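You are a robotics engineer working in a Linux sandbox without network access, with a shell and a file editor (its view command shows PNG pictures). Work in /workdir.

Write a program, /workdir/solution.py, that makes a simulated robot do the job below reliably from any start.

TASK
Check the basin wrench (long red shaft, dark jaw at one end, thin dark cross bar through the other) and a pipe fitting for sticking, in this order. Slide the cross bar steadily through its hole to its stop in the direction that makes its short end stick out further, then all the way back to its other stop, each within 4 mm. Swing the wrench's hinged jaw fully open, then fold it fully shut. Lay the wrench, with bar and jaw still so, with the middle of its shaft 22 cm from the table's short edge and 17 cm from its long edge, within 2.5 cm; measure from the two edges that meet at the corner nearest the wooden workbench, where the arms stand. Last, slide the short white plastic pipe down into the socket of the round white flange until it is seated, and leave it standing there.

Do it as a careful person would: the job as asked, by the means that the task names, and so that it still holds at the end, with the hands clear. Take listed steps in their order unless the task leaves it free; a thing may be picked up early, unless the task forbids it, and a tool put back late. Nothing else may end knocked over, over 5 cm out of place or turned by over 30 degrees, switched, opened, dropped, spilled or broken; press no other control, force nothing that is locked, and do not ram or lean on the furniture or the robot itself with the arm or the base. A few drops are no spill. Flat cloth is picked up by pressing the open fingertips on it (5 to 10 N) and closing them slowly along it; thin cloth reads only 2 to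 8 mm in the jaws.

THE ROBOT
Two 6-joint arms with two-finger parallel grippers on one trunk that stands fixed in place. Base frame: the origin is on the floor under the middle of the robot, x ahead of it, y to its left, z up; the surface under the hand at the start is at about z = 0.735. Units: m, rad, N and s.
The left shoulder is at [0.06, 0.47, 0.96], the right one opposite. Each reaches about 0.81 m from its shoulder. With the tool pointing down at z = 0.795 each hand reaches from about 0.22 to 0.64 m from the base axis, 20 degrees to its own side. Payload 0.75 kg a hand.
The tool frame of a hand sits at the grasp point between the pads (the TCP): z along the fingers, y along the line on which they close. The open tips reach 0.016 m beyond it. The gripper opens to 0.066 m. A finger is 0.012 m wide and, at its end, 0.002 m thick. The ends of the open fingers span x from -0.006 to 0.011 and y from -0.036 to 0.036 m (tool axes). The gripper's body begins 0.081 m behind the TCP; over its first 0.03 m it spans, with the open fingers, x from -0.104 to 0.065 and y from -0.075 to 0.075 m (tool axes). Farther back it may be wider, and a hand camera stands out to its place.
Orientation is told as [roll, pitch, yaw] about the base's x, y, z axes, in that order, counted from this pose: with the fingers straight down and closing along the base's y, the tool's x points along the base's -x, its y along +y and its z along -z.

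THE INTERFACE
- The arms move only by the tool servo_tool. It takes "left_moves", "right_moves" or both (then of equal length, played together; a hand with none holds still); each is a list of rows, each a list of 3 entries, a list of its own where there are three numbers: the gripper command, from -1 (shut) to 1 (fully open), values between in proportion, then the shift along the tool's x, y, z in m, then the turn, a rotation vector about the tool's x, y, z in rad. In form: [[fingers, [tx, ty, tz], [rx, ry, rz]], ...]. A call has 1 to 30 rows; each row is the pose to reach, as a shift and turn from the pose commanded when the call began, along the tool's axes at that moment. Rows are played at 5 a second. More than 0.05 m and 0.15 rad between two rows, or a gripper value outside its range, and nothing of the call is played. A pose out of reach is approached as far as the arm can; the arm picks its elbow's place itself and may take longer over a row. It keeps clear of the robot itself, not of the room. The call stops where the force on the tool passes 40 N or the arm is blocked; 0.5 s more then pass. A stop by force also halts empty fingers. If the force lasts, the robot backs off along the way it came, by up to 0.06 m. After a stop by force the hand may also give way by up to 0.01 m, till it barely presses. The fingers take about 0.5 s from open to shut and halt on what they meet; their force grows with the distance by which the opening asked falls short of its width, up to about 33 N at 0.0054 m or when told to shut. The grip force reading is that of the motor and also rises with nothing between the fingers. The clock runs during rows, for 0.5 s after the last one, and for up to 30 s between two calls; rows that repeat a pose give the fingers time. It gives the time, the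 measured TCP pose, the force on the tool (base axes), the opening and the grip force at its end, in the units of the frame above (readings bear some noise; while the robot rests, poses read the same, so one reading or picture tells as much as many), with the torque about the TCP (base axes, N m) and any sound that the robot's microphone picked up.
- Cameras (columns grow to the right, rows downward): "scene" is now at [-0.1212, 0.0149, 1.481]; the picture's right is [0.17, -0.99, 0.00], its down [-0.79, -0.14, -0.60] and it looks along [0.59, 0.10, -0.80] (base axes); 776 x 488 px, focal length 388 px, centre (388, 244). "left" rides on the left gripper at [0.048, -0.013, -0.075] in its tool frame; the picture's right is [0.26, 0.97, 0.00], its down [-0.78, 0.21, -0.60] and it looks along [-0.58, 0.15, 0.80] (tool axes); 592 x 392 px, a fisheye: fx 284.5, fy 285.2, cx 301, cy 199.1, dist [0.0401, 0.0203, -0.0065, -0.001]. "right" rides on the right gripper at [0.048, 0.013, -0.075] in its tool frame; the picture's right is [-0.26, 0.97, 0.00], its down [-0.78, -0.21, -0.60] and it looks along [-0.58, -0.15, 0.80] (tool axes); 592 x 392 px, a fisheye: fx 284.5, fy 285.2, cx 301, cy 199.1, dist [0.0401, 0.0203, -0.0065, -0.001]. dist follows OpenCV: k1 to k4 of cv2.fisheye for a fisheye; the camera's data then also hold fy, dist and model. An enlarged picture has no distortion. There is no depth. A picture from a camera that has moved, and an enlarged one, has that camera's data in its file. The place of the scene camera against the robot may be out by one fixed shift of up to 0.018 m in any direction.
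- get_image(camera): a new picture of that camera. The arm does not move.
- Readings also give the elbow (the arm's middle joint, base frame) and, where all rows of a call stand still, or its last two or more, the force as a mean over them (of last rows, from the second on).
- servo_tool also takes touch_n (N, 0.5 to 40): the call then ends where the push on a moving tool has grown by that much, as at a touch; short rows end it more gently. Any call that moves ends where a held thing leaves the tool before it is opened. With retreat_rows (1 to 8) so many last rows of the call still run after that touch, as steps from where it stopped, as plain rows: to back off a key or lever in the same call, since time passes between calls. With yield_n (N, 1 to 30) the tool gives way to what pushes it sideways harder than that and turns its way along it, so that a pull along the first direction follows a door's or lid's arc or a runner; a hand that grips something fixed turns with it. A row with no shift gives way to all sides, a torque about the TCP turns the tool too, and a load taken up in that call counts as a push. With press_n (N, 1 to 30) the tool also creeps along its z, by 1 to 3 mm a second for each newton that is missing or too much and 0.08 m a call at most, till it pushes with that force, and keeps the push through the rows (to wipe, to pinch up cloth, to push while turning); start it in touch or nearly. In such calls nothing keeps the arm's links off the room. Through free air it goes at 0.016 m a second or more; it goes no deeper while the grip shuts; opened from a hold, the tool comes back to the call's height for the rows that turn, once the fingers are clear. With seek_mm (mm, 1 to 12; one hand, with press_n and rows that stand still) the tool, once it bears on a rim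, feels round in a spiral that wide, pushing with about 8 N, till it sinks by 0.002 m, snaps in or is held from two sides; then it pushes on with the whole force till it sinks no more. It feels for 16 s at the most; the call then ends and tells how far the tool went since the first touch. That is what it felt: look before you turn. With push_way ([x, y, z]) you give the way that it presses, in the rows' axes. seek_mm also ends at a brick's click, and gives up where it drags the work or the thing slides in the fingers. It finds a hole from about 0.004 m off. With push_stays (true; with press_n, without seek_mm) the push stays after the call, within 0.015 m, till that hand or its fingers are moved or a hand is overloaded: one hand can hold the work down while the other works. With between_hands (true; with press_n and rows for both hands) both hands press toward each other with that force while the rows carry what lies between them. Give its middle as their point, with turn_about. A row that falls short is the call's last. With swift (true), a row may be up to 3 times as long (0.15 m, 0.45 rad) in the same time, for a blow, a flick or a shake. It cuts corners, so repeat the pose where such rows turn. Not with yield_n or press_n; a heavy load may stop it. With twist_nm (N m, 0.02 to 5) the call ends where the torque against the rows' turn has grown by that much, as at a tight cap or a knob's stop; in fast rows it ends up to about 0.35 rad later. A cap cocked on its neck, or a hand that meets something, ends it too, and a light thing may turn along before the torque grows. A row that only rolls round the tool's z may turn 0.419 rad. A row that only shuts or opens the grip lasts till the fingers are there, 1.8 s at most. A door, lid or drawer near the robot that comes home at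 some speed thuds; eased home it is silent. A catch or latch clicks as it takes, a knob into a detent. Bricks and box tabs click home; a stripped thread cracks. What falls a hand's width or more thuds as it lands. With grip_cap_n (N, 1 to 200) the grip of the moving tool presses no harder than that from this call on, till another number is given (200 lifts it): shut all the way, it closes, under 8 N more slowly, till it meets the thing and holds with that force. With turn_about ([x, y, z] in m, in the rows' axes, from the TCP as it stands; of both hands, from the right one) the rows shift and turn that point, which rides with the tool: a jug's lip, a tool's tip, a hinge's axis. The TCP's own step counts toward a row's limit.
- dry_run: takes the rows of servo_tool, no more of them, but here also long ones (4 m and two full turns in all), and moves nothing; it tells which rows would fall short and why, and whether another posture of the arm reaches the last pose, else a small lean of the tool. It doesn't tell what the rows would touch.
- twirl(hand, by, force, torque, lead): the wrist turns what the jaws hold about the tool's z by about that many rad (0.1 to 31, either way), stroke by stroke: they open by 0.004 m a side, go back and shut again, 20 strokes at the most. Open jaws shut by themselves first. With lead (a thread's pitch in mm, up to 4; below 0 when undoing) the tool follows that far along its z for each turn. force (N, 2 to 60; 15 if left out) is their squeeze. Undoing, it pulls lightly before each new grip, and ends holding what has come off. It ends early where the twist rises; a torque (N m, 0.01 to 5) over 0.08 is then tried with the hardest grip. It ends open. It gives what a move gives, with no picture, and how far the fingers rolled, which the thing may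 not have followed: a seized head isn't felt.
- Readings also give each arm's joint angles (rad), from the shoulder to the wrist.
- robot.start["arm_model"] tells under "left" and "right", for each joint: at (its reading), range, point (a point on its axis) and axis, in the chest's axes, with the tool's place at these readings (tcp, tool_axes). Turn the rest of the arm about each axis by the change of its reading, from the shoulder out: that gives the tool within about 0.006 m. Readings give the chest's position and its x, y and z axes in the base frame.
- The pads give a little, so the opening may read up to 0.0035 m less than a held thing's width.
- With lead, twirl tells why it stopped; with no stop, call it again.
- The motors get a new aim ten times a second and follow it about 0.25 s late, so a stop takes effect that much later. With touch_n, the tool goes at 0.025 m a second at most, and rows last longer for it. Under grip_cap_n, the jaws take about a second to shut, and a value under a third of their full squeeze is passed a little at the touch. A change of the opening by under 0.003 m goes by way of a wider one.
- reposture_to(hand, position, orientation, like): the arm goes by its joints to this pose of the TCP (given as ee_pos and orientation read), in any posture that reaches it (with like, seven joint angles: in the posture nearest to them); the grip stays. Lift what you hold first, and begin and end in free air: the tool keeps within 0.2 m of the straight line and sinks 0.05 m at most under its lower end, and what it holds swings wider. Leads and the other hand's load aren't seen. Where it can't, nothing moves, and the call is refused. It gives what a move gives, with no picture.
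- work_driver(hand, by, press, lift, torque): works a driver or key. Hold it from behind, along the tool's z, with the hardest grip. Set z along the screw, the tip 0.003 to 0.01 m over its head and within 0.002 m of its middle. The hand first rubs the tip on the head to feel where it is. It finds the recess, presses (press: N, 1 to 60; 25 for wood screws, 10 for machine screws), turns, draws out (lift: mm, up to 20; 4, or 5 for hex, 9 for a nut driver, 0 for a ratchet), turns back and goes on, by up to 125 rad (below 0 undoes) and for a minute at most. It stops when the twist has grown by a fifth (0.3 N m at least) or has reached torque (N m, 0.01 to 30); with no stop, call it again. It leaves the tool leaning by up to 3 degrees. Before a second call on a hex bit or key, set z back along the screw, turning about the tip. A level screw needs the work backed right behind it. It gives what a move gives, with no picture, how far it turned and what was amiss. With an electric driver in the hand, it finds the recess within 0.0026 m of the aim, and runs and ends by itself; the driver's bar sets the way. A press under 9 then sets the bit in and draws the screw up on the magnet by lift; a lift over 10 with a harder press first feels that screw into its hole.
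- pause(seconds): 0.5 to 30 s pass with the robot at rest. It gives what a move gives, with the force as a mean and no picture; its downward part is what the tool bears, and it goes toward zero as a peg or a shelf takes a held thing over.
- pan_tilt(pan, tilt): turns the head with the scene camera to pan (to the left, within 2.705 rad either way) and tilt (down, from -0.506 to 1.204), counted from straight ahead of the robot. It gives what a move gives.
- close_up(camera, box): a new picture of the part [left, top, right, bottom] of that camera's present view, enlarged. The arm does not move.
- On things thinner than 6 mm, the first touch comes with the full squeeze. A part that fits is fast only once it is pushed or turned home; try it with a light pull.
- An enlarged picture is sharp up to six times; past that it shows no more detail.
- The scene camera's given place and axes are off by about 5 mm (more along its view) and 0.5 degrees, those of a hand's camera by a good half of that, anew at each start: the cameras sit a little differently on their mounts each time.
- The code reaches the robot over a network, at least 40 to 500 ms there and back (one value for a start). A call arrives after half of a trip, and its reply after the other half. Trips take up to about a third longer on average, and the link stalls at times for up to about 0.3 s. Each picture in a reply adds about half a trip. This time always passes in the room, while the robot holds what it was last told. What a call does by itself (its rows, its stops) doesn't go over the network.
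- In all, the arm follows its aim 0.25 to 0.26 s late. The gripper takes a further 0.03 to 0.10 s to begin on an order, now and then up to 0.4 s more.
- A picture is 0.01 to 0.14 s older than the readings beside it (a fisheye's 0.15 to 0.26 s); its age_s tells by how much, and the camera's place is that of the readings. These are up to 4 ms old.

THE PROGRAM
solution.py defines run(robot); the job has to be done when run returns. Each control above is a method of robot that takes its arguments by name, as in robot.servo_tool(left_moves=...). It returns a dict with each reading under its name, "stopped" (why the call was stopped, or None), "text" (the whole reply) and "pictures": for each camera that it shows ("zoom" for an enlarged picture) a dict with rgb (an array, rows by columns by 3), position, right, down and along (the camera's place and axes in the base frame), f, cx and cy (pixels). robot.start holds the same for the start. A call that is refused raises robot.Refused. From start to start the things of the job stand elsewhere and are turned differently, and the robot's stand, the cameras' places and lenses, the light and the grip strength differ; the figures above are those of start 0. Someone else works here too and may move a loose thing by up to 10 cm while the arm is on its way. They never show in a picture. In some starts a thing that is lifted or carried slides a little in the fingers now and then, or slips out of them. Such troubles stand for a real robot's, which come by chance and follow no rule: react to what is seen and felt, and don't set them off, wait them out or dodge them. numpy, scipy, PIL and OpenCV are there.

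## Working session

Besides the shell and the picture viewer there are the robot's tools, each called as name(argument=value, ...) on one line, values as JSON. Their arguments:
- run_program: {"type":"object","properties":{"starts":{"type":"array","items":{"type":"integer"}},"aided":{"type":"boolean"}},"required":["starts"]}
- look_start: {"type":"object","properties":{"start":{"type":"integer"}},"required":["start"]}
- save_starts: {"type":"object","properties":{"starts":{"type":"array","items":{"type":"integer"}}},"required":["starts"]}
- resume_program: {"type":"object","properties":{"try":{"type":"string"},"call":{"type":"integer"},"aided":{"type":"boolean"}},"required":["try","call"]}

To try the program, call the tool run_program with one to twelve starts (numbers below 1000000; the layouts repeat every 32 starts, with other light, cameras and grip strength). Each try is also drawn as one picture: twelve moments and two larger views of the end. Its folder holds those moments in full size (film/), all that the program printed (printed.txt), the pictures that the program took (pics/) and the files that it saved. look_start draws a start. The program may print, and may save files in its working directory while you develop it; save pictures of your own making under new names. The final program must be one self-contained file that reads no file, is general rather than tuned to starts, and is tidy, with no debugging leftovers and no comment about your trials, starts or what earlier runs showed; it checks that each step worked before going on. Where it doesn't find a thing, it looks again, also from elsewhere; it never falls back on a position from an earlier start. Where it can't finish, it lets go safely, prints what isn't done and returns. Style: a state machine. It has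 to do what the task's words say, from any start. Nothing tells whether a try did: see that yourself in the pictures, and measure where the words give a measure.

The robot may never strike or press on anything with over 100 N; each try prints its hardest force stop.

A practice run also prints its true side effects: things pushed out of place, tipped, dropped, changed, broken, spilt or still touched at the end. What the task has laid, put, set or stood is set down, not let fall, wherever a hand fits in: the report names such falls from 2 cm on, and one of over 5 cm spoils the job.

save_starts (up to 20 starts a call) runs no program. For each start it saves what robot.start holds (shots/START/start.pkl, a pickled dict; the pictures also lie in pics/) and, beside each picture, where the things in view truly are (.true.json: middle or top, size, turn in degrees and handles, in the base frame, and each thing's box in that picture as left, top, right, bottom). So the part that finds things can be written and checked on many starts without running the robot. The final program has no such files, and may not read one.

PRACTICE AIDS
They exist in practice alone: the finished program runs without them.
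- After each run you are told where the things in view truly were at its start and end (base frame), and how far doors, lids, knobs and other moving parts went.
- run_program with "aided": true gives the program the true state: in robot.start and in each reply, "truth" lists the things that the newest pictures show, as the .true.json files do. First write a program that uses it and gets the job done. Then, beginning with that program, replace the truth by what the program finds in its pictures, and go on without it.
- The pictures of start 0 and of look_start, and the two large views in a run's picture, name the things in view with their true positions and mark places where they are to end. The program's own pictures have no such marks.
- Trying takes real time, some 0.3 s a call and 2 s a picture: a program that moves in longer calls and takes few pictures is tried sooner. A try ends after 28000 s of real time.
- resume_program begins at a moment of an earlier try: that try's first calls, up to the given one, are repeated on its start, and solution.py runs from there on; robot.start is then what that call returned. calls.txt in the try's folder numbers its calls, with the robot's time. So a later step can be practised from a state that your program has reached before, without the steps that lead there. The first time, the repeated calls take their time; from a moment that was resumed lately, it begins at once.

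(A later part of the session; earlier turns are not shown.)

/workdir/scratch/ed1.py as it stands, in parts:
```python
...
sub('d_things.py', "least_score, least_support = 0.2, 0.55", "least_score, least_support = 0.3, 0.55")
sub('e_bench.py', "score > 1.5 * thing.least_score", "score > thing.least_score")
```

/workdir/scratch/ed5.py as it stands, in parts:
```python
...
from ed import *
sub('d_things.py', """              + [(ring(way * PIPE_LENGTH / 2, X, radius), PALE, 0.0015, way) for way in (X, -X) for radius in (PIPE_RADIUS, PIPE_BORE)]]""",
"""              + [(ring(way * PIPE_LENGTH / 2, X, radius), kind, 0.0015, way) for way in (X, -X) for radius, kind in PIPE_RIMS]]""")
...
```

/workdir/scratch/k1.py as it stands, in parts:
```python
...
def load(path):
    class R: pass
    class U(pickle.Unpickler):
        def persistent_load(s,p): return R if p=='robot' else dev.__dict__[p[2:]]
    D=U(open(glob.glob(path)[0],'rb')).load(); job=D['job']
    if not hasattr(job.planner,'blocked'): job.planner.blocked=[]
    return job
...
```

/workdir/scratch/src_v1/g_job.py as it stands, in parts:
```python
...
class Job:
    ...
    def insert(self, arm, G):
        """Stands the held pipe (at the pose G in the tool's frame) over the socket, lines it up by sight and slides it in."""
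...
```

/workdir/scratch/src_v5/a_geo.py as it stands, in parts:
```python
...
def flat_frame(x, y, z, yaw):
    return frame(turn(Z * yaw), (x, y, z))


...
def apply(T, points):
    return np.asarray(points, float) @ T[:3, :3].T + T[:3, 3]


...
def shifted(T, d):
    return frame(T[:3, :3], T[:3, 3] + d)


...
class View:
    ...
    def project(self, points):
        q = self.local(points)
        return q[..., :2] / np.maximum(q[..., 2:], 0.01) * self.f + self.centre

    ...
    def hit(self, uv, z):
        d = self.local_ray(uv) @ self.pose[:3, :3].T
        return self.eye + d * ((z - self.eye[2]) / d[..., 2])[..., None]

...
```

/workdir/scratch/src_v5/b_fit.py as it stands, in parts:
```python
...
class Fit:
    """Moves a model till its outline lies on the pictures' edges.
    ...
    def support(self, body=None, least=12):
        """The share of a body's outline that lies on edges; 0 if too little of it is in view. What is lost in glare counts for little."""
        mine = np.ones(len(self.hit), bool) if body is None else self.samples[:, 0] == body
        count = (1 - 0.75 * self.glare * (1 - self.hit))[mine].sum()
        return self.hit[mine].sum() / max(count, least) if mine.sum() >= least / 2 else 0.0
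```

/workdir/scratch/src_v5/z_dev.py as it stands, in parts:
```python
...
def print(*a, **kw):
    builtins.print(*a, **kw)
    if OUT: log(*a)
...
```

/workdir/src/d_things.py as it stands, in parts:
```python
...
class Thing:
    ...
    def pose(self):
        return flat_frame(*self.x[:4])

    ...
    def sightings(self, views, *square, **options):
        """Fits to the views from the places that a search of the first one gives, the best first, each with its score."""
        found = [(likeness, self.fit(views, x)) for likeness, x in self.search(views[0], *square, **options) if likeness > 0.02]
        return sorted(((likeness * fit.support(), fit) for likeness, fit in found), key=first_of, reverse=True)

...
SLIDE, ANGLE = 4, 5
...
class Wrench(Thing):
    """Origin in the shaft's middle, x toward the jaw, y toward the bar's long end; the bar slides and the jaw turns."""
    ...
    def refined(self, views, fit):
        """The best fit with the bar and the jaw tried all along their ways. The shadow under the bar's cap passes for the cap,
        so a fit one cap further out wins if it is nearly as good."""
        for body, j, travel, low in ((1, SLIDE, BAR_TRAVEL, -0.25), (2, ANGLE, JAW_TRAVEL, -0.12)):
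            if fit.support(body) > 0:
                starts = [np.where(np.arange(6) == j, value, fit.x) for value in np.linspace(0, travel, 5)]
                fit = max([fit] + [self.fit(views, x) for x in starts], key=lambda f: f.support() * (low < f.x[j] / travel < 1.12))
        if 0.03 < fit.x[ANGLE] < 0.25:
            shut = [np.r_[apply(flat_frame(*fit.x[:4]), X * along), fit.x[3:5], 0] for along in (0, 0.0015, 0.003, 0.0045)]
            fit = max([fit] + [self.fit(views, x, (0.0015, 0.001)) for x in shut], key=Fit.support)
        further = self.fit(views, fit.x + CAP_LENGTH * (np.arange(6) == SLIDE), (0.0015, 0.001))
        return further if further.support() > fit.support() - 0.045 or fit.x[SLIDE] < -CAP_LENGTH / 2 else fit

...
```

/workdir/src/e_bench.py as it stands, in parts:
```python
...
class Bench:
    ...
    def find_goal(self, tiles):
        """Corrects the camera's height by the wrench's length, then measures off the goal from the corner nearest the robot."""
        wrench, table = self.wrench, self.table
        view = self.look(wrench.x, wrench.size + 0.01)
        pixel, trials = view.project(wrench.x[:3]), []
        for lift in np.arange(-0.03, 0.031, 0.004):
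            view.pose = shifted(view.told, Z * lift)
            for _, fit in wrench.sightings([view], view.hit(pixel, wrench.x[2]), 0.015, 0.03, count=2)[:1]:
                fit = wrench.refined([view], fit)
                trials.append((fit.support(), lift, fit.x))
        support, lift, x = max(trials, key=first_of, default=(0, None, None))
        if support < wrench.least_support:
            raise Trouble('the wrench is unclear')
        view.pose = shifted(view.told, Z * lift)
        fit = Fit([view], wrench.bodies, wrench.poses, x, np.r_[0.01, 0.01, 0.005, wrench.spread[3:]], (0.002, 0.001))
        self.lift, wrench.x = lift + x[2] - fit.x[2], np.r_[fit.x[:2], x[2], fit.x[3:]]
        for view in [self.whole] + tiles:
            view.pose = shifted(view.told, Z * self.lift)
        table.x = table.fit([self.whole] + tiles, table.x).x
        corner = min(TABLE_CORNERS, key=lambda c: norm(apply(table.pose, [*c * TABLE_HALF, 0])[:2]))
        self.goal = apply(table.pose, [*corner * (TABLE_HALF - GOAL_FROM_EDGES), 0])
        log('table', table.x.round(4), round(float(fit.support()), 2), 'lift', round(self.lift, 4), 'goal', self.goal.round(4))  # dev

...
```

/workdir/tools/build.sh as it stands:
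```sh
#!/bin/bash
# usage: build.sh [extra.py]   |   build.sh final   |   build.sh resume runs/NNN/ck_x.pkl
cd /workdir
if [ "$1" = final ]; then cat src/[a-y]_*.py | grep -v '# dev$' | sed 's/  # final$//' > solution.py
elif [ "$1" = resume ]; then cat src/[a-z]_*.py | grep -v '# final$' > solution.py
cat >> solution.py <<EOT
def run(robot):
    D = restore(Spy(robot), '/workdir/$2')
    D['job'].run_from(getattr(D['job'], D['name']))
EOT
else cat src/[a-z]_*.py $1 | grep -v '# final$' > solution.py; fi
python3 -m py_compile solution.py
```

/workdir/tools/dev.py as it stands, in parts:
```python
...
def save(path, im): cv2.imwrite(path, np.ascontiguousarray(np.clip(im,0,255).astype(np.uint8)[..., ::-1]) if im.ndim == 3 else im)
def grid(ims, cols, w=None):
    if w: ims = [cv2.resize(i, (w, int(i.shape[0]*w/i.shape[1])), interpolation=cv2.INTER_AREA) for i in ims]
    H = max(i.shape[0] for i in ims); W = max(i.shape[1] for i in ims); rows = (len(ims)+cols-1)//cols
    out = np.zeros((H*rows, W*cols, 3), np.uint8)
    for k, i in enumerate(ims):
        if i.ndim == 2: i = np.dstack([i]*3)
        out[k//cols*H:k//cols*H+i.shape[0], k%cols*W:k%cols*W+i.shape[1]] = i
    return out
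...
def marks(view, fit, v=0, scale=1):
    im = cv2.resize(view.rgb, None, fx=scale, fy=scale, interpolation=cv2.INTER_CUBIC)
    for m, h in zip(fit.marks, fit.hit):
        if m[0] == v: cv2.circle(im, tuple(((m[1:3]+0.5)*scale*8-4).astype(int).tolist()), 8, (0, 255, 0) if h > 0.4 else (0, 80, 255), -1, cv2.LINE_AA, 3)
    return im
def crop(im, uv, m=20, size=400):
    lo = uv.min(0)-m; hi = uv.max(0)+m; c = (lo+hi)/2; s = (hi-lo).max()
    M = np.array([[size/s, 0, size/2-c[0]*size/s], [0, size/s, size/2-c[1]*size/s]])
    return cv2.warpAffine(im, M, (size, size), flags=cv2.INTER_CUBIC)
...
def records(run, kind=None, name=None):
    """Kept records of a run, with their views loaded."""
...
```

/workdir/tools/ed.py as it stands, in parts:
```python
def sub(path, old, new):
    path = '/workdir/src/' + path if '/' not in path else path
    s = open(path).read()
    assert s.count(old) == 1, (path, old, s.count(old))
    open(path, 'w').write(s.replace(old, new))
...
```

```bash
cd /workdir; sed -n 271,520p src/g_job.py
```

```text
                arm.base = flat_frame(*thing.x[:3], thing.x[3] - seen[3]) @ frame(p=-seen[:3])
                log('lined up', arm.side, thing.name, ((thing.x - seen)[:4] * 1000).round(1))  # dev
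                return
        raise Trouble('the %s arm could not be lined up with the scene camera' % arm.side)

    def sweep(self, thing):
        """Looks for a thing with the hands' cameras, all over the table within reach, the nearest places first."""
        bench = self.bench
        targets = [bench.goal + (dx, dy, 0) for dx in (-0.17, 0, 0.17) for dy in np.arange(-2, 3) * 0.17]
        for target in sorted(targets, key=lambda p: norm((p - thing.x[:3])[:2])):
            arm = min(self.planner.arms, key=lambda a: norm(a.shoulder - target))
            T = arm.viewpoint(target, 0.25) if bench.table.inside(target) > -0.03 else None
            if T is not None and bench.find(thing, [self.look_from(arm, T)], [target], 0.14):
                return
        raise Trouble('the %s is not found' % thing.name)

    def inspect(self, point, j):
        """Measures the bar or the jaw from close by."""
        wrench = self.wrench
        options = [(arm.cost([T]) + (arm not in self.out), arm, T) for arm in self.planner.arms for yaw in (0, 0.7, -0.7)
                   for T in [arm.viewpoint(point, 0.19, yaw)] if T is not None]
        for _, arm, T in sorted(options, key=first_of)[:3]:
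            if wrench.track([self.look_from(arm, T)]) and wrench.seen[j]:
                return
        raise Trouble('the wrench is unclear')

    def wrench_lies_right(self):
        log('off goal', ((self.wrench.x[:2] - self.bench.goal[:2]) * 1000).round(1))  # dev
        return norm(self.wrench.x[:2] - self.bench.goal[:2]) < GOAL_SLACK

    def pipe_stands(self):
        """Tells, and keeps in mind, whether the scene camera shows the pipe seated."""
        flange = self.flange
        view = self.bench.look(flange.x, 0.14)
        keep('stands', [view], x=flange.x)  # dev
        self.done.discard(self.seat_pipe)
        for dx, dy in itertools.product((0, -0.006, 0.006), repeat=2):
            fit = Fit([view], STANDING, standing_poses, np.r_[flange.x[:2] + (dx, dy), 0, 0, 0], STANDING_SPREAD, flange.reaches)
            log('   stands', (fit.x * 1000).round(1), [round(float(fit.support(b)), 2) for b in range(3)])  # dev
            if fit.support(0) > 0.5 and fit.support(2) > 0.85 and abs(fit.x[2]) < 0.003:
                self.done.add(self.seat_pipe)
                self.pipe.x = np.r_[fit.x[:2], self.pipe.x[2:]]
                return True
        return False

    # ------------------------------------------------------------ moving

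    def bring(self, arm, T):
        """Takes an empty hand to a pose, with the other arm out of the way."""
        self.park(but=arm)
        far = arm not in self.out
        self.out = [arm]
        arm.travel(T, 0.22 if far else 0.14 if self.pipe_may_stand else TALL_CLUTTER + 0.005)

    def park(self, but=None):
        for arm in [arm for arm in self.out if arm is not but]:
            arm.travel(frame(DOWN, (0.3, np.sign(arm.shoulder[1]) * 0.55, 1.05)), 0.25)
            self.out.remove(arm)

    def approach(self, plan):
        """Hovers over a grip till the hand's camera shows that the thing lies still under it. Gives the grip's pose."""
        if plan.arm is None:
            raise Trouble('no hand can take a grip that is needed')
        arm, thing = plan.arm, plan.thing
        T = thing.poses(thing.x)[plan.part] @ plan.hold
        log('plan', thing.name, plan.part, round(plan.cost, 2), arm.side, np.degrees(arm.joint_path([T])[0]).round())  # dev
        self.planner.tried.append((arm, T))
        for _ in range(5):
            if not thing.track([self.look_from(arm, raised(T, HOVER))]):
                thing.misses.append(thing.x)
                raise Trouble('the %s is not where it was' % thing.name)
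            last, T = T, thing.poses(thing.x)[plan.part] @ plan.hold
            if norm(gap(last, T)[:3]) < 0.005:
                return T
        raise Trouble('the %s does not lie still' % thing.name)

    def grasp(self, plan, T):
        arm = plan.arm
        arm.grip(plan.grip.opening)
        arm.go(raised(T, 0.03))
        for height in (0.02, 0.01, 0):
            arm.go(raised(T, height), 0.005, free=height > 0)
            if arm.pose[2, 3] - T[2, 3] > height + 0.003:
                arm.go(raised(T, height - 0.001), free=False)
            log('   down', (gap(raised(T, height), arm.pose) * 1000).round(1))  # dev
            if arm.pose[2, 3] - T[2, 3] > height + 0.0045:
                raise Trouble('the fingers came down on something')
        arm.grip(0)
        log('   held', arm.width, (gap(T, arm.pose) * 1000).round(1), report(self.robot))  # dev
        if not self.holds(plan):
            raise Trouble('the fingers missed the %s' % plan.thing.name)
        self.in_hand = plan, T

    def let_go(self, arm, opening, way=Z):
        arm.relax()
        arm.grip(opening)
        self.in_hand = None
        arm.go(shifted(arm.pose, way * HOVER), 0.012)
        arm.grip(OPEN)

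    def holds(self, plan):
        return abs(plan.arm.width - plan.grip.width) < 0.004

    def slide_bar(self, step, stop, beyond):
        """Slides the bar against a stop in one even stroke, pressing it down lightly so that the wrench stays put."""
        wrench = self.wrench
        plan = self.plan_with_room(lambda x: self.planner.sliding(x, beyond))
        T = self.approach(plan)
        self.grasp(plan, T)
        self.in_hand = None
        pressed = raised(T, plan.arm.pose[2, 3] - T[2, 3] - BAR_PRESS)
        plan.arm.follow([pressed] * 2 + bar_stroke(wrench.x, pressed, beyond), free=False)
        log('   stroke', (gap(bar_stroke(wrench.x, T, beyond)[-1], plan.arm.pose) * 1000).round(1), plan.arm.width, report(self.robot))  # dev
        if self.ends_at(plan, SLIDE, stop):
            self.finish(step)
        return self.next_step()

    def ends_at(self, plan, j, stop):
        """Lets go of the bar or the jaw, and tells whether it is seen at this stop."""
        wrench, point = self.wrench, plan.arm.pose[:3, 3]
        wrench.x[j] = stop
        self.let_go(plan.arm, plan.grip.opening)
        if not (wrench.track([plan.arm.look()]) and wrench.seen[j]):
            self.inspect(point, j)
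        return abs(wrench.x[j] - stop) < SLACK[j]

    def plan_with_room(self, plan_at):
        """The plan for some work on the wrench. Where that is cramped, it is first carried to a better place, well off its goal."""
        wrench, planner = self.wrench, self.planner
        plan = plan_at(wrench.x)
        if plan.cost > 1.8:
            options = [x for x in planner.places(wrench, wrench.x, 0.2, 0.02, 0.7) if norm(x[:2] - self.bench.goal[:2]) > 0.045]
            cost, place = planner.free_place(wrench, options, np.zeros((0, 4)), lambda x: plan_at(x).cost,
                                             lambda x: 0.4 * planner.swinging(x, JAW_TRAVEL).cost, lambda x: 0.3 * planner.lifting(x).cost)
            log('room', round(plan.cost, 2), round(cost, 2), place)  # dev
            if cost < plan.cost - 0.2:
                self.carry(wrench, place)
                return plan_at(wrench.x)
        return plan

    def pipe_place(self, avoid):
        seating = self.planner.seating_cost()
        options = self.planner.places(self.pipe, self.pipe.x, 0.26, 0.02, 1.5)
        return self.planner.free_place(self.pipe, options, avoid, lambda x: seating(x).cost)

    def carry(self, thing, target):
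        """Carries a thing low over the table and sets it down."""
        if target is None:
            raise Trouble('there is no place for the %s' % thing.name)
        plan = self.planner.carrying(thing, target)
        arm, T = plan.arm, self.approach(plan)
        _, lift = self.planner.passage(thing, target, self.planner.passages(thing, target), arm, T)
        self.grasp(plan, T)
        T = raised(T, arm.pose[2, 3] - T[2, 3])
        way = carried(thing, target, T, 0.01 if lift else 0.004, 0.05)
        E = way[-1]
        if lift:
            arm.weight = thing.weight
            arm.go(raised(T, LOW_LIFT), 0.005)
            log('   lifted', lift, (gap(raised(T, LOW_LIFT), arm.pose) * 1000).round(1), report(self.robot))  # dev
            if arm.pose[2, 3] < T[2, 3] + LOW_LIFT / 2:
                arm.strength = arm.moment(arm.q + arm.zero, thing.weight) - 0.4
                raise Trouble('the %s is too heavy at this reach' % thing.name)
            arm.go(raised(T, lift), 0.006)
        arm.follow([raised(P, lift) for P in way], free=lift > 0)
        log('   carried', (gap(raised(E, lift), arm.pose) * 1000).round(1), arm.width, report(self.robot))  # dev
        if norm(gap(raised(E, lift), arm.pose)[:2]) > 0.012 or not self.holds(plan):
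            self.planner.blocked.append((thing, lift))
            raise Trouble('the %s caught on something' % thing.name)
        self.in_hand = plan, E
        arm.go(raised(E, min(lift, 0.007)), 0.004, free=lift > 0)
        arm.go(raised(E, -0.002), 0.0025, free=False)
        log('   set', (gap(E, arm.pose) * 1000).round(1), report(self.robot))  # dev
        self.let_go(arm, plan.grip.opening)
        thing.x = np.r_[target[:4], thing.x[4:]]
        if not thing.track([arm.look()]):
            raise Trouble('the %s is not where it was set down' % thing.name)

    def pipe_end(self, arm):
        return apply(arm.pose @ self.held_pipe, X * PIPE_LENGTH / 2)

    def hung(self, arm, height, tilt=0.0, short=0.0):
        """The tool's pose at which the held pipe's lower end is at this height over the flange's origin.
        The pipe may lean away from the hand, and its end fall short of the middle."""
        T, ahead = arm.pose, heading(arm.pose)
        T = frame(turn(np.cross(Z, ahead) * tilt) @ turn(np.cross((T @ self.held_pipe)[:3, 0], -Z)) @ T[:3, :3], T[:3, 3])
        return shifted(T, self.socket + Z * height - ahead * short - apply(T @ self.held_pipe, X * PIPE_LENGTH / 2))

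    def sight_pipe(self, arm, view):
        """Corrects the pipe's pose in the tool's frame. The pads centre it, but it may have slid or tipped between them."""
        view = copy.copy(view)
        view.pose, view.features = arm.mount, edge_features(view.rgb, 0.5)

        def poses(x):
            return [self.held_pipe @ frame(turn([0, x[3], x[4]]), x[:3])]

        def fit(along, tilt, play):
            return Fit([view], Pipe.bodies, poses, [along, 0, 0, tilt, 0], [0.003, 0.0006, 0.002, play, 0.01], FINE_REACHES[1:])

        firm = [fit(along, 0, 0) for along in np.arange(-7, 8) * 0.002]
        tipped = [fit(along, tilt, 0.03) for along in np.arange(-4, 5) * 0.003 for tilt in (0.05, -0.05, 0.15, -0.15, 0.25, -0.25)]
        best = max(firm + tipped, key=lambda f: f.support() - 0.4 * abs(f.x[3]) - 3 * abs(f.x[0]))
        log('   pipe', (best.x * 1000).round(1), round(float(best.support()), 2))  # dev
        if best.support() < 0.55 or not self.holds(self.in_hand[0]):
            raise Trouble('the pipe is not in the fingers as it should be')
        self.held_pipe = poses(best.x * [1, 0, 1, 1, 0])[0]

    def sight_socket(self, arm, view, least):
        """The flange's place, as this hand sees it past the pipe. Its plate and its boss must have this much support together."""
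        flange, pipe_pose = self.flange, view.pose @ inv(arm.mount) @ self.held_pipe
        fit = max((Fit([view], flange.bodies + [Pipe.bodies[0][:1]], lambda x: flange.poses(np.r_[x, 0]) + [pipe_pose],
                       self.socket + (dx, dy, 0), (0.005, 0.005, 0.002), FINE_REACHES)
                   for dx, dy in itertools.product(np.arange(-2, 3) * 0.005, repeat=2)), key=lambda f: f.support(0) + f.support(1))
        log('   socket', ((fit.x - self.socket) * 1000).round(1), [round(float(fit.support(b)), 2) for b in range(2)])  # dev
        if fit.support(0) + fit.support(1) < least:
            raise Trouble('the flange is not where it was')
        return fit.x

    def free_hands(self):
        """Sets down what a hand holds, opens the fingers and lifts them clear."""
        held, self.in_hand = self.in_hand, None
        if held is not None and held[0].arm.width > held[0].grip.width - 0.004:
            plan, T = held
            arm = plan.arm
            load = apply(inv(plan.hold), np.vstack([part[0] for part in plan.thing.bodies[0]]))
            if (arm.pose @ inv(plan.hold))[2, 2] < 0.8:
                arm.go(raised(arm.pose, 0.04), 0.005)
                arm.travel(raised(T, 0.03), 0.045, load)
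            arm.go(raised(T, max(0.0, arm.pose[2, 3] - T[2, 3])), 0.01)
            arm.go(T, 0.003, free=False)
        for arm in self.out:
            if arm.fingers < 1:
                self.let_go(arm, max(arm.width + 0.015, 0.03))


def held_frame(G, T):
    """The held pipe's pose in the tool's frame, with +x toward the end that is down at the tool's pose T, and y along the tool's."""
    axis = G[:3, 0] * -np.sign((T @ G)[2, 0])
    return frame(np.array([axis, Y, np.cross(axis, Y)]).T, G[:3, 3])


def run(robot):
    robot = Spy(robot)  # dev
    Job(robot).run()
```

```bash
cd /workdir; cat scratch/w3.py; cat scratch/w1.py; tools/build.sh; python3 scratch/w3.py 044_start27 035_start15
```

```text
import sys; sys.path.insert(0,'tools')
from dev import *
import dev
dev.log=lambda *a: None
for run in sys.argv[1:]:
    out=[]; n=0
    for k,r in enumerate(records(run,'track','basin wrench')):
        if len(r['views'])!=1: continue
        w=Wrench(); w.x=r['x'].copy(); t=r['truth']
        ok=w.track(r['views']); KEPT.clear()
        if not ok: out.append('%d:lost'%k); continue
        es=(w.x[4]-t['wrench cross bar']['now'])*1000; ej=np.degrees(w.x[5])-t['wrench jaw']['now']
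        if w.seen[SLIDE] and abs(es)>1.5: out.append('%d:slide %.1f'%(k,es))
        if w.seen[ANGLE] and abs(ej)>3: out.append('%d:jaw %.1f'%(k,ej))
        n+=w.seen[SLIDE]
        if r['views'][0].eye[2]>1.3 and not all(w.seen.values()): out.append('%d:scene unseen %s'%(k,list(w.seen.values())))
    print(run,k+1,n,out,flush=True)
import sys; sys.path.insert(0,'tools')
from dev import *
ims=[]
for a in sys.argv[1:]:
    run,k,part=a.split(':'); k=int(k)
    R=records(run,'track','basin wrench')
    r=R[k]; w=Wrench(); w.x=r['x'].copy(); v=r['views'][0]
    found = w.sightings([v], w.x, 0.025, 0.25) + w.sightings([v], w.x, 0.005, 0.03, count=1)
    fit=w.refined([v],max((f for s,f in found),key=Fit.support))
    print(a,v.path[-12:],[round(float(fit.support(b)),2) for b in range(3)],r['x'][4:].round(4),fit.x[4:].round(4), r['truth'].get('wrench cross bar',{}).get('now'),r['truth'].get('wrench jaw',{}).get('now'))
    m=fit.marks[fit.samples[:,0]==int(part)][:,1:3]
    ims.append(crop(marks(v,fit,scale=2),m*2,40,500))
save('scratch/o.png',grid(ims,3))
044_start27 24 13 ['0:jaw 9.6', '1:jaw 9.6', '3:jaw 9.6', '4:jaw 9.5', '6:jaw 9.6', '13:lost', '19:jaw 3.1', '20:jaw 8.3', '22:jaw 8.5', '23:jaw 8.2']
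035_start15 24 17 ['16:jaw 3.3', '17:jaw 6.9']
```

```bash
cd /workdir; cat > scratch/w4.py <<'E'
import sys; sys.path.insert(0,'tools')
from dev import *
import dev
dev.log=lambda *a: None
ims=[]
for a in sys.argv[1:]:
    run,k=a.split(':'); k=int(k)
    r=records(run,'track','basin wrench')[k]; w=Wrench(); w.x=r['x'].copy(); v=r['views'][0]
    found = w.sightings([v], w.x, 0.025, 0.25) + w.sightings([v], w.x, 0.005, 0.03, count=1)
    fit=w.refined([v],max((f for s,f in found),key=Fit.support))
    print(a,'base',round(fit.support(),3),[round(float(fit.support(b)),2) for b in range(3)],fit.x[4:].round(4))
    m=fit.marks[fit.samples[:,0]==2][:,1:3]
    ims.append(crop(marks(v,fit,scale=2),m*2,40,500))
    best=None
    for along in np.arange(-6,7)*0.001:
        x=np.r_[apply(flat_frame(*fit.x[:4]), X * along), fit.x[3:5], 0]
        f=Fit([v],w.bodies,w.poses,x,[0.0005,0.0005,0,0.002,0.001,0],(0.0015,0.001))
        g=w.fit([v],x,(0.0015,0.001))
        print('  ',round(along*1000),round(f.support(),3),[round(float(f.support(b)),2) for b in range(3)],'free',round(g.support(),3),np.degrees(g.x[5]).round(1))
        if best is None or f.support()>best.support(): best=f
    ims.append(crop(marks(v,best,scale=2),m*2,40,500))
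save('scratch/o.png',grid(ims,2))
E
python3 scratch/w4.py 044_start27:0 035_start15:17
```

```text
044_start27:0 base 0.686 [0.62, 0.74, 0.72] [0.008  0.1704]
   -6 0.44 [0.56, 0.41, 0.25] free 0.419 1.6
   -5 0.404 [0.51, 0.36, 0.25] free 0.417 -0.7
   -4 0.412 [0.51, 0.39, 0.24] free 0.409 -2.7
   -3 0.375 [0.49, 0.34, 0.2] free 0.435 7.6
   -2 0.594 [0.6, 0.77, 0.31] free 0.689 9.6
   -1 0.593 [0.61, 0.77, 0.31] free 0.691 9.6
   0 0.589 [0.6, 0.76, 0.31] free 0.688 9.5
   1 0.593 [0.6, 0.77, 0.31] free 0.684 9.7
   2 0.604 [0.61, 0.77, 0.35] free 0.687 9.7
   3 0.474 [0.61, 0.11, 0.77] free 0.472 -0.7
   4 0.468 [0.6, 0.1, 0.76] free 0.47 -0.7
   5 0.478 [0.6, 0.11, 0.8] free 0.549 -3.5
   6 0.54 [0.59, 0.35, 0.73] free 0.546 -3.7
035_start15:17 base 0.677 [0.63, 0.71, 0.71] [-0.      0.1198]
   -6 0.391 [0.69, 0.1, 0.24] free 0.4 -13.0
   -5 0.356 [0.64, 0.16, 0.11] free 0.406 -13.8
   -4 0.356 [0.66, 0.15, 0.08] free 0.404 -13.1
   -3 0.4 [0.64, 0.21, 0.25] free 0.479 10.7
   -2 0.405 [0.64, 0.22, 0.25] free 0.479 10.8
   -1 0.615 [0.65, 0.78, 0.28] free 0.693 7.1
   0 0.615 [0.64, 0.78, 0.29] free 0.694 7.2
   1 0.601 [0.63, 0.75, 0.29] free 0.7 7.1
   2 0.569 [0.67, 0.3, 0.84] free 0.574 0.9
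   3 0.564 [0.67, 0.28, 0.84] free 0.577 0.9
   4 0.62 [0.63, 0.52, 0.78] free 0.624 -5.2
   5 0.613 [0.63, 0.51, 0.75] free 0.62 -5.6
   6 0.556 [0.69, 0.54, 0.34] free 0.617 -5.5
```

View /workdir/scratch/o.png

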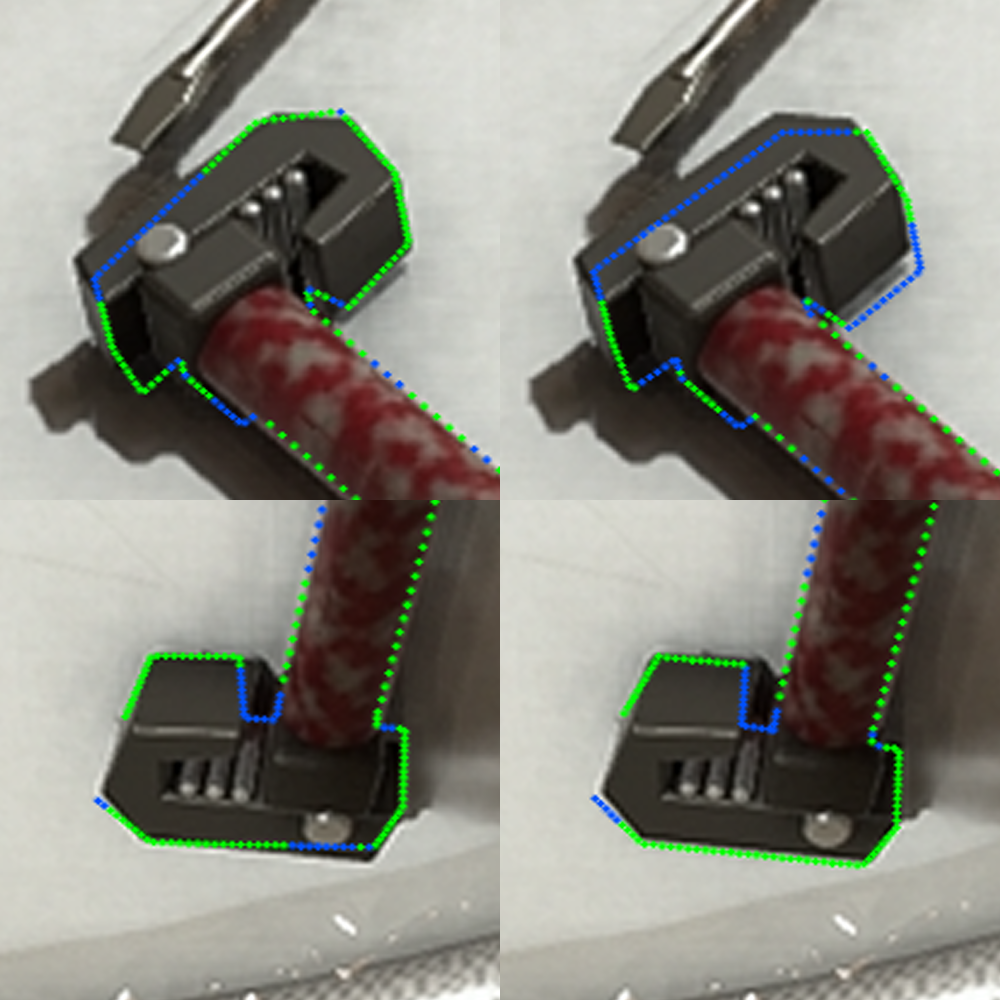

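```bash
cd /workdir; cat > scratch/w5.py <<'E'
import sys; sys.path.insert(0,'tools')
from dev import *
import dev
dev.log=lambda *a: None
for a in sys.argv[1:]:
    run,k=a.split(':'); k=int(k)
    r=records(run,'track','basin wrench')[k]; w=Wrench(); w.x=r['x'].copy(); v=r['views'][0]
    print(a,'lift now',(v.pose[2,3]-v.told[2,3]).round(4), r['truth']['basin wrench']['centre'], w.x[:3].round(4))
    pixel=v.project(w.x[:3])
    for lift in np.arange(-0.03, 0.031, 0.004):
        v.pose = shifted(v.told, Z * lift)
        for _, fit in w.sightings([v], v.hit(pixel, w.x[2]), 0.015, 0.03, count=2)[:1]:
            fit = w.refined([v], fit)
            print('  ',round(lift*1000),round(fit.support(),3),[round(float(fit.support(b)),2) for b in range(3)],(fit.x[4]*1000).round(1),np.degrees(fit.x[5]).round(1))
E
python3 scratch/w5.py 044_start27:0 035_start15:17; grep -h "^table" runs/04[0-4]*/out.txt runs/03[0-5]*/out.txt | head -40
```

```text
044_start27:0 lift now 0.0219 [0.416, 0.094, 0.745] [0.4225 0.1022 0.744 ]
   -30 0.4 [0.35, 0.56, 0.24] 10.4 9.6
   -26 0.407 [0.37, 0.53, 0.28] 11.5 12.0
   -22 0.413 [0.37, 0.54, 0.31] 11.1 14.4
   -18 0.442 [0.34, 0.67, 0.29] 8.2 18.1
   -14 0.408 [0.38, 0.5, 0.33] 2.8 12.1
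   -10 0.419 [0.38, 0.5, 0.37] 2.3 16.2
   -6 0.487 [0.28, 0.68, 0.59] 5.5 -13.0
   -2 0.47 [0.3, 0.74, 0.39] 5.9 16.9
   2 0.52 [0.44, 0.75, 0.31] 7.0 52.7
   6 0.555 [0.39, 0.65, 0.73] 8.5 -2.6
   10 0.628 [0.47, 0.73, 0.78] 7.7 -0.0
   14 0.631 [0.55, 0.68, 0.72] 8.1 3.2
   18 0.653 [0.6, 0.71, 0.67] 8.1 6.8
   22 0.684 [0.62, 0.74, 0.71] 8.0 9.8
   26 0.666 [0.63, 0.7, 0.69] 8.3 11.7
   30 0.638 [0.63, 0.7, 0.57] 8.5 13.7
035_start15:17 lift now 0.0032 [0.416, 0.041, 0.745] [0.4295 0.0501 0.744 ]
   -30 0.32 [0.39, 0.0, 0.21] 6.1 54.4
   -26 0.419 [0.41, 0.0, 0.43] 6.1 -6.0
   -22 0.423 [0.41, 0.0, 0.44] 6.1 -4.3
   -18 0.434 [0.41, 0.0, 0.47] 6.1 -2.5
   -14 0.472 [0.4, 0.0, 0.61] 27.2 4.3
   -10 0.426 [0.39, 0.0, 0.64] 31.8 -0.9
   -6 0.385 [0.34, 0.49, 0.32] -1.7 20.1
   -2 0.55 [0.49, 0.47, 0.8] 11.3 -5.1
   2 0.588 [0.67, 0.49, 0.6] 3.8 4.9
   6 0.563 [0.73, 0.46, 0.42] 3.1 26.5
   10 0.607 [0.76, 0.56, 0.38] 1.6 3.8
   14 0.606 [0.75, 0.61, 0.31] 0.4 -2.7
   18 0.542 [0.69, 0.58, 0.2] 1.2 16.0
   22 0.529 [0.65, 0.55, 0.26] 2.0 68.0
   26 0.493 [0.58, 0.52, 0.28] 3.0 52.6
   30 0.432 [0.48, 0.49, 0.25] 4.1 47.7
table [ 0.7727 -0.1417  0.735  -0.7849] 0.74 lift 0.0086 goal [0.4049 0.042  0.735 ]
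table [ 0.7782 -0.1379  0.735  -0.7838] 0.74 lift 0.0146 goal [0.4103 0.0454 0.735 ]
table [ 0.7954 -0.1579  0.735  -0.7915] 0.67 lift -0.0008 goal [0.4288 0.0281 0.735 ]
table [ 0.7767 -0.1448  0.735  -0.7856] 0.74 lift 0.0132 goal [0.409  0.0391 0.735 ]
table [ 0.7874 -0.1294  0.735  -0.7797] 0.76 lift 0.0107 goal [0.4186 0.0524 0.735 ]
table [ 0.7841 -0.1358  0.735  -0.7897] 0.68 lift 0.0219 goal [0.4172 0.0496 0.735 ]
table [ 0.773  -0.1452  0.735  -0.7903] 0.68 lift 0.0035 goal [0.4062 0.0405 0.735 ]
table [ 0.7579 -0.1002  0.735  -0.7789] 0.72 lift 0.0158 goal [0.389  0.0813 0.735 ]
table [ 0.7874 -0.1387  0.735  -0.7824] 0.69 lift 0.0211 goal [0.4191 0.044  0.735 ]
table [ 0.7504 -0.1104  0.735  -0.794 ] 0.72 lift 0.0183 goal [0.3843 0.0766 0.735 ]
table [ 0.7782 -0.1406  0.735  -0.7835] 0.72 lift 0.0087 goal [0.4101 0.0426 0.735 ]
table [ 0.7769 -0.1268  0.735  -0.7795] 0.7 lift -0.0073 goal [0.4081 0.0548 0.735 ]
table [ 0.7817 -0.1385  0.735  -0.7895] 0.74 lift 0.0098 goal [0.4148 0.0469 0.735 ]
table [ 0.4539 -0.5968  0.735  -1.5667] 0.69 lift 0.0225 goal [ 0.3223 -0.2073  0.735 ]
table [ 0.7551 -0.117   0.735  -0.7867] 0.68 lift 0.0142 goal [0.3876 0.0673 0.735 ]
table [ 0.7865 -0.1327  0.735  -0.7847] 0.67 lift 0.0062 goal [0.4187 0.0509 0.735 ]
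table [ 0.8002 -0.1456  0.735  -0.782 ] 0.69 lift 0.0077 goal [0.4319 0.037  0.735 ]
table [ 0.7973 -0.1395  0.735  -0.7884] 0.65 lift 0.015 goal [0.4302 0.0455 0.735 ]
table [ 0.7504 -0.1104  0.735  -0.7941] 0.72 lift 0.0183 goal [0.3843 0.0766 0.735 ]
table [ 0.799  -0.1301  0.735  -0.7753] 0.69 lift 0.0044 goal [0.4295 0.0501 0.735 ]
table [ 0.7769 -0.143   0.735  -0.782 ] 0.66 lift 0.0027 goal [0.4085 0.0397 0.735 ]
table [ 0.7553 -0.117   0.735  -0.7871] 0.69 lift 0.0149 goal [0.3879 0.0675 0.735 ]
```

```bash
cd /workdir; cp -r src scratch/src_v6; python3 - <<'E'
import sys; sys.path.insert(0,'tools')
from ed import *
sub('d_things.py','''        if 0.03 < fit.x[ANGLE] < 0.25:
            shut = [np.r_[apply(flat_frame(*fit.x[:4]), X * along), fit.x[3:5], 0] for along in (0, 0.0015, 0.003, 0.0045)]
            fit = max([fit] + [self.fit(views, x, (0.0015, 0.001)) for x in shut], key=Fit.support)
''','')
sub('e_bench.py','''                trials.append((fit.support(), lift, fit.x))
        support, lift, x = max(trials, key=first_of, default=(0, None, None))
        if support < wrench.least_support:
''','''                trials.append((fit.support() - 0.6 * min(abs(fit.x[ANGLE]), 0.25), lift, fit.x))
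        score, lift, x = max(trials, key=first_of, default=(0, None, None))
        if score < wrench.least_support - 0.15:
''')
sub('e_bench.py','''        """Corrects the camera's height by the wrench's length, then measures off the goal from the corner nearest the robot."""''',
'''        """Corrects the camera's height by the wrench's length, then measures off the goal from the corner nearest the robot.
        A jaw that seems a little open is more likely a wrong length."""''')
sub('e_bench.py','''np.r_[0.01, 0.01, 0.005, wrench.spread[3:]], (0.002, 0.001))''','''np.r_[0.01, 0.01, 0.005, wrench.spread[3:5], 0.005], (0.002, 0.001))''')
E
tools/build.sh; cat tools/sum.sh; tools/sum.sh 044_start27 | tail -20; python3 - <<'E'
import json,glob
for f in sorted(glob.glob('/workdir/shots/*/pics/*scene*.true.json')+glob.glob('/workdir/shots/*/*scene*.true.json'))[:40]:
    d=json.load(open(f)); d=d if isinstance(d,list) else d.get('things',d)
    print(f.split('/')[3],[(t['name'],t.get('now')) for t in d if 'now' in t and 'wrench' in t['name']],end=' ')
E
```

```text
#!/bin/bash
for d in "$@"; do for r in /workdir/runs/$d*; do echo "#### $(basename $r)"; f=$r/out.txt; [ -f $f ] || f=$r/printed.txt; grep -E "^(==|Trouble|plan|room|berth|Not|The job|Traceback|.*Error)" $f | grep -v -E "^== (set_up|calibrate|recover)" | cut -c1-${W:-130}; done; done
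== slide_bar_out W 416,94,745 y46 t0 | 0.008 | 0.2 | P 422,-142,746 y41 t0 | F 489,-41,751 y138 t0
plan basin wrench 1 0.14 right [57. 52. 66.  0. 62. 95.]
== slide_bar_back W 419,92,745 y48 t0 | 0.03 | -0.0 | P 422,-142,746 y41 t0 | F 489,-41,751 y138 t0
plan basin wrench 1 0.19 right [54. 52. 67.  0. 61. 90.]
== swing_jaw W 421,94,745 y48 t0 | 0.0 | -0.0 | P 422,-142,746 y41 t0 | F 489,-41,751 y138 t0
plan basin wrench 2 0.16 left [32. 49. 74.  0. 46. -2.]
== lay_wrench W 423,91,745 y49 t0 | 0.0 | 0.0 | P 422,-142,746 y41 t0 | F 489,-41,751 y138 t0
room 2.55 1.15 [ 0.4087328   0.1207649   0.744       1.04164607 -0.00022715 -0.02514063]
plan basin wrench 0 1.05 left [47. 50. 71.  0. 59. 94.]
berth 0.64 [0. 0.] 59.0
plan basin wrench 0 0.31 left [41. 45. 84. 18. 50. 88.]
== check_wrench W 414,39,745 y60 t0 | 0.0002 | 0.0 | P 422,-142,746 y41 t0 | F 489,-41,751 y138 t0
== survey W 414,39,745 y60 t0 | 0.0002 | 0.0 | P 422,-142,746 y41 t0 | F 489,-41,751 y138 t0
== seat_pipe W 414,39,745 y60 t0 | 0.0002 | 0.0 | P 422,-142,746 y41 t0 | F 489,-41,751 y138 t0
plan white pipe 0 1.78 right [  48.   32.  124. -144.   19.  145.]
== find_socket W 414,39,745 y60 t0 | 0.0002 | 0.0 | P 508,-36,837 y-86 t90 | F 489,-41,751 y138 t0
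== enter_socket W 414,39,745 y60 t0 | 0.0002 | 0.0 | P 509,-35,843 y51 t90 | F 489,-41,751 y138 t0
== push_home W 414,39,745 y60 t0 | 0.0002 | 0.0 | P 500,-38,815 y-161 t76 | F 488,-43,751 y138 t0
== check_all W 414,39,745 y60 t0 | 0.0002 | 0.0 | P 487,-41,796 y-80 t90 | F 487,-41,751 y137 t0
The job is done.
0 [('wrench cross bar', 0.008), ('wrench jaw', 0.2)] 1 [('wrench cross bar', 0.008), ('wrench jaw', 0.2)] 10 [('wrench cross bar', 0.008), ('wrench jaw', 0.2)] 11 [('wrench cross bar', 0.008), ('wrench jaw', 0.2)] 12 [('wrench cross bar', 0.008), ('wrench jaw', 0.2)] 13 [('wrench cross bar', 0.008), ('wrench jaw', 0.2)] 14 [('wrench cross bar', 0.008), ('wrench jaw', 0.2)] 15 [('wrench cross bar', 0.008), ('wrench jaw', 0.2)] 16 [('wrench cross bar', 0.008), ('wrench jaw', 0.2)] 17 [('wrench cross bar', 0.008), ('wrench jaw', 0.2)] 18 [('wrench cross bar', 0.008), ('wrench jaw', 0.2)] 19 [('wrench cross bar', 0.008), ('wrench jaw', 0.2)] 2 [('wrench cross bar', 0.008), ('wrench jaw', 0.2)] 20 [('wrench cross bar', 0.008), ('wrench jaw', 0.2)] 21 [('wrench cross bar', 0.008), ('wrench jaw', 0.2)] 22 [('wrench cross bar', 0.008), ('wrench jaw', 0.2)] 23 [('wrench cross bar', 0.008), ('wrench jaw', 0.2)] 24 [('wrench cross bar', 0.008), ('wrench jaw', 0.1)] 25 [('wrench cross bar', 0.008), ('wrench jaw', 0.2)] 26 [('wrench cross bar', 0.008), ('wrench jaw', 0.2)] 27 [('wrench cross bar', 0.008), ('wrench jaw', 0.2)] 28 [('wrench cross bar', 0.008), ('wrench jaw', 0.2)] 29 [('wrench cross bar', 0.008), ('wrench jaw', 0.2)] 3 [('wrench cross bar', 0.008), ('wrench jaw', 0.2)] 30 [('wrench cross bar', 0.008), ('wrench jaw', 0.2)] 31 [('wrench cross bar', 0.008), ('wrench jaw', 0.2)] 4 [('wrench cross bar', 0.008), ('wrench jaw', 0.2)] 5 [('wrench cross bar', 0.008), ('wrench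 jaw', 0.2)] 6 [('wrench cross bar', 0.008), ('wrench jaw', 0.2)] 7 [('wrench cross bar', 0.008), ('wrench jaw', 0.2)] 8 [('wrench cross bar', 0.008), ('wrench jaw', 0.2)] 9 [('wrench cross bar', 0.008), ('wrench jaw', 0.2)] 
```

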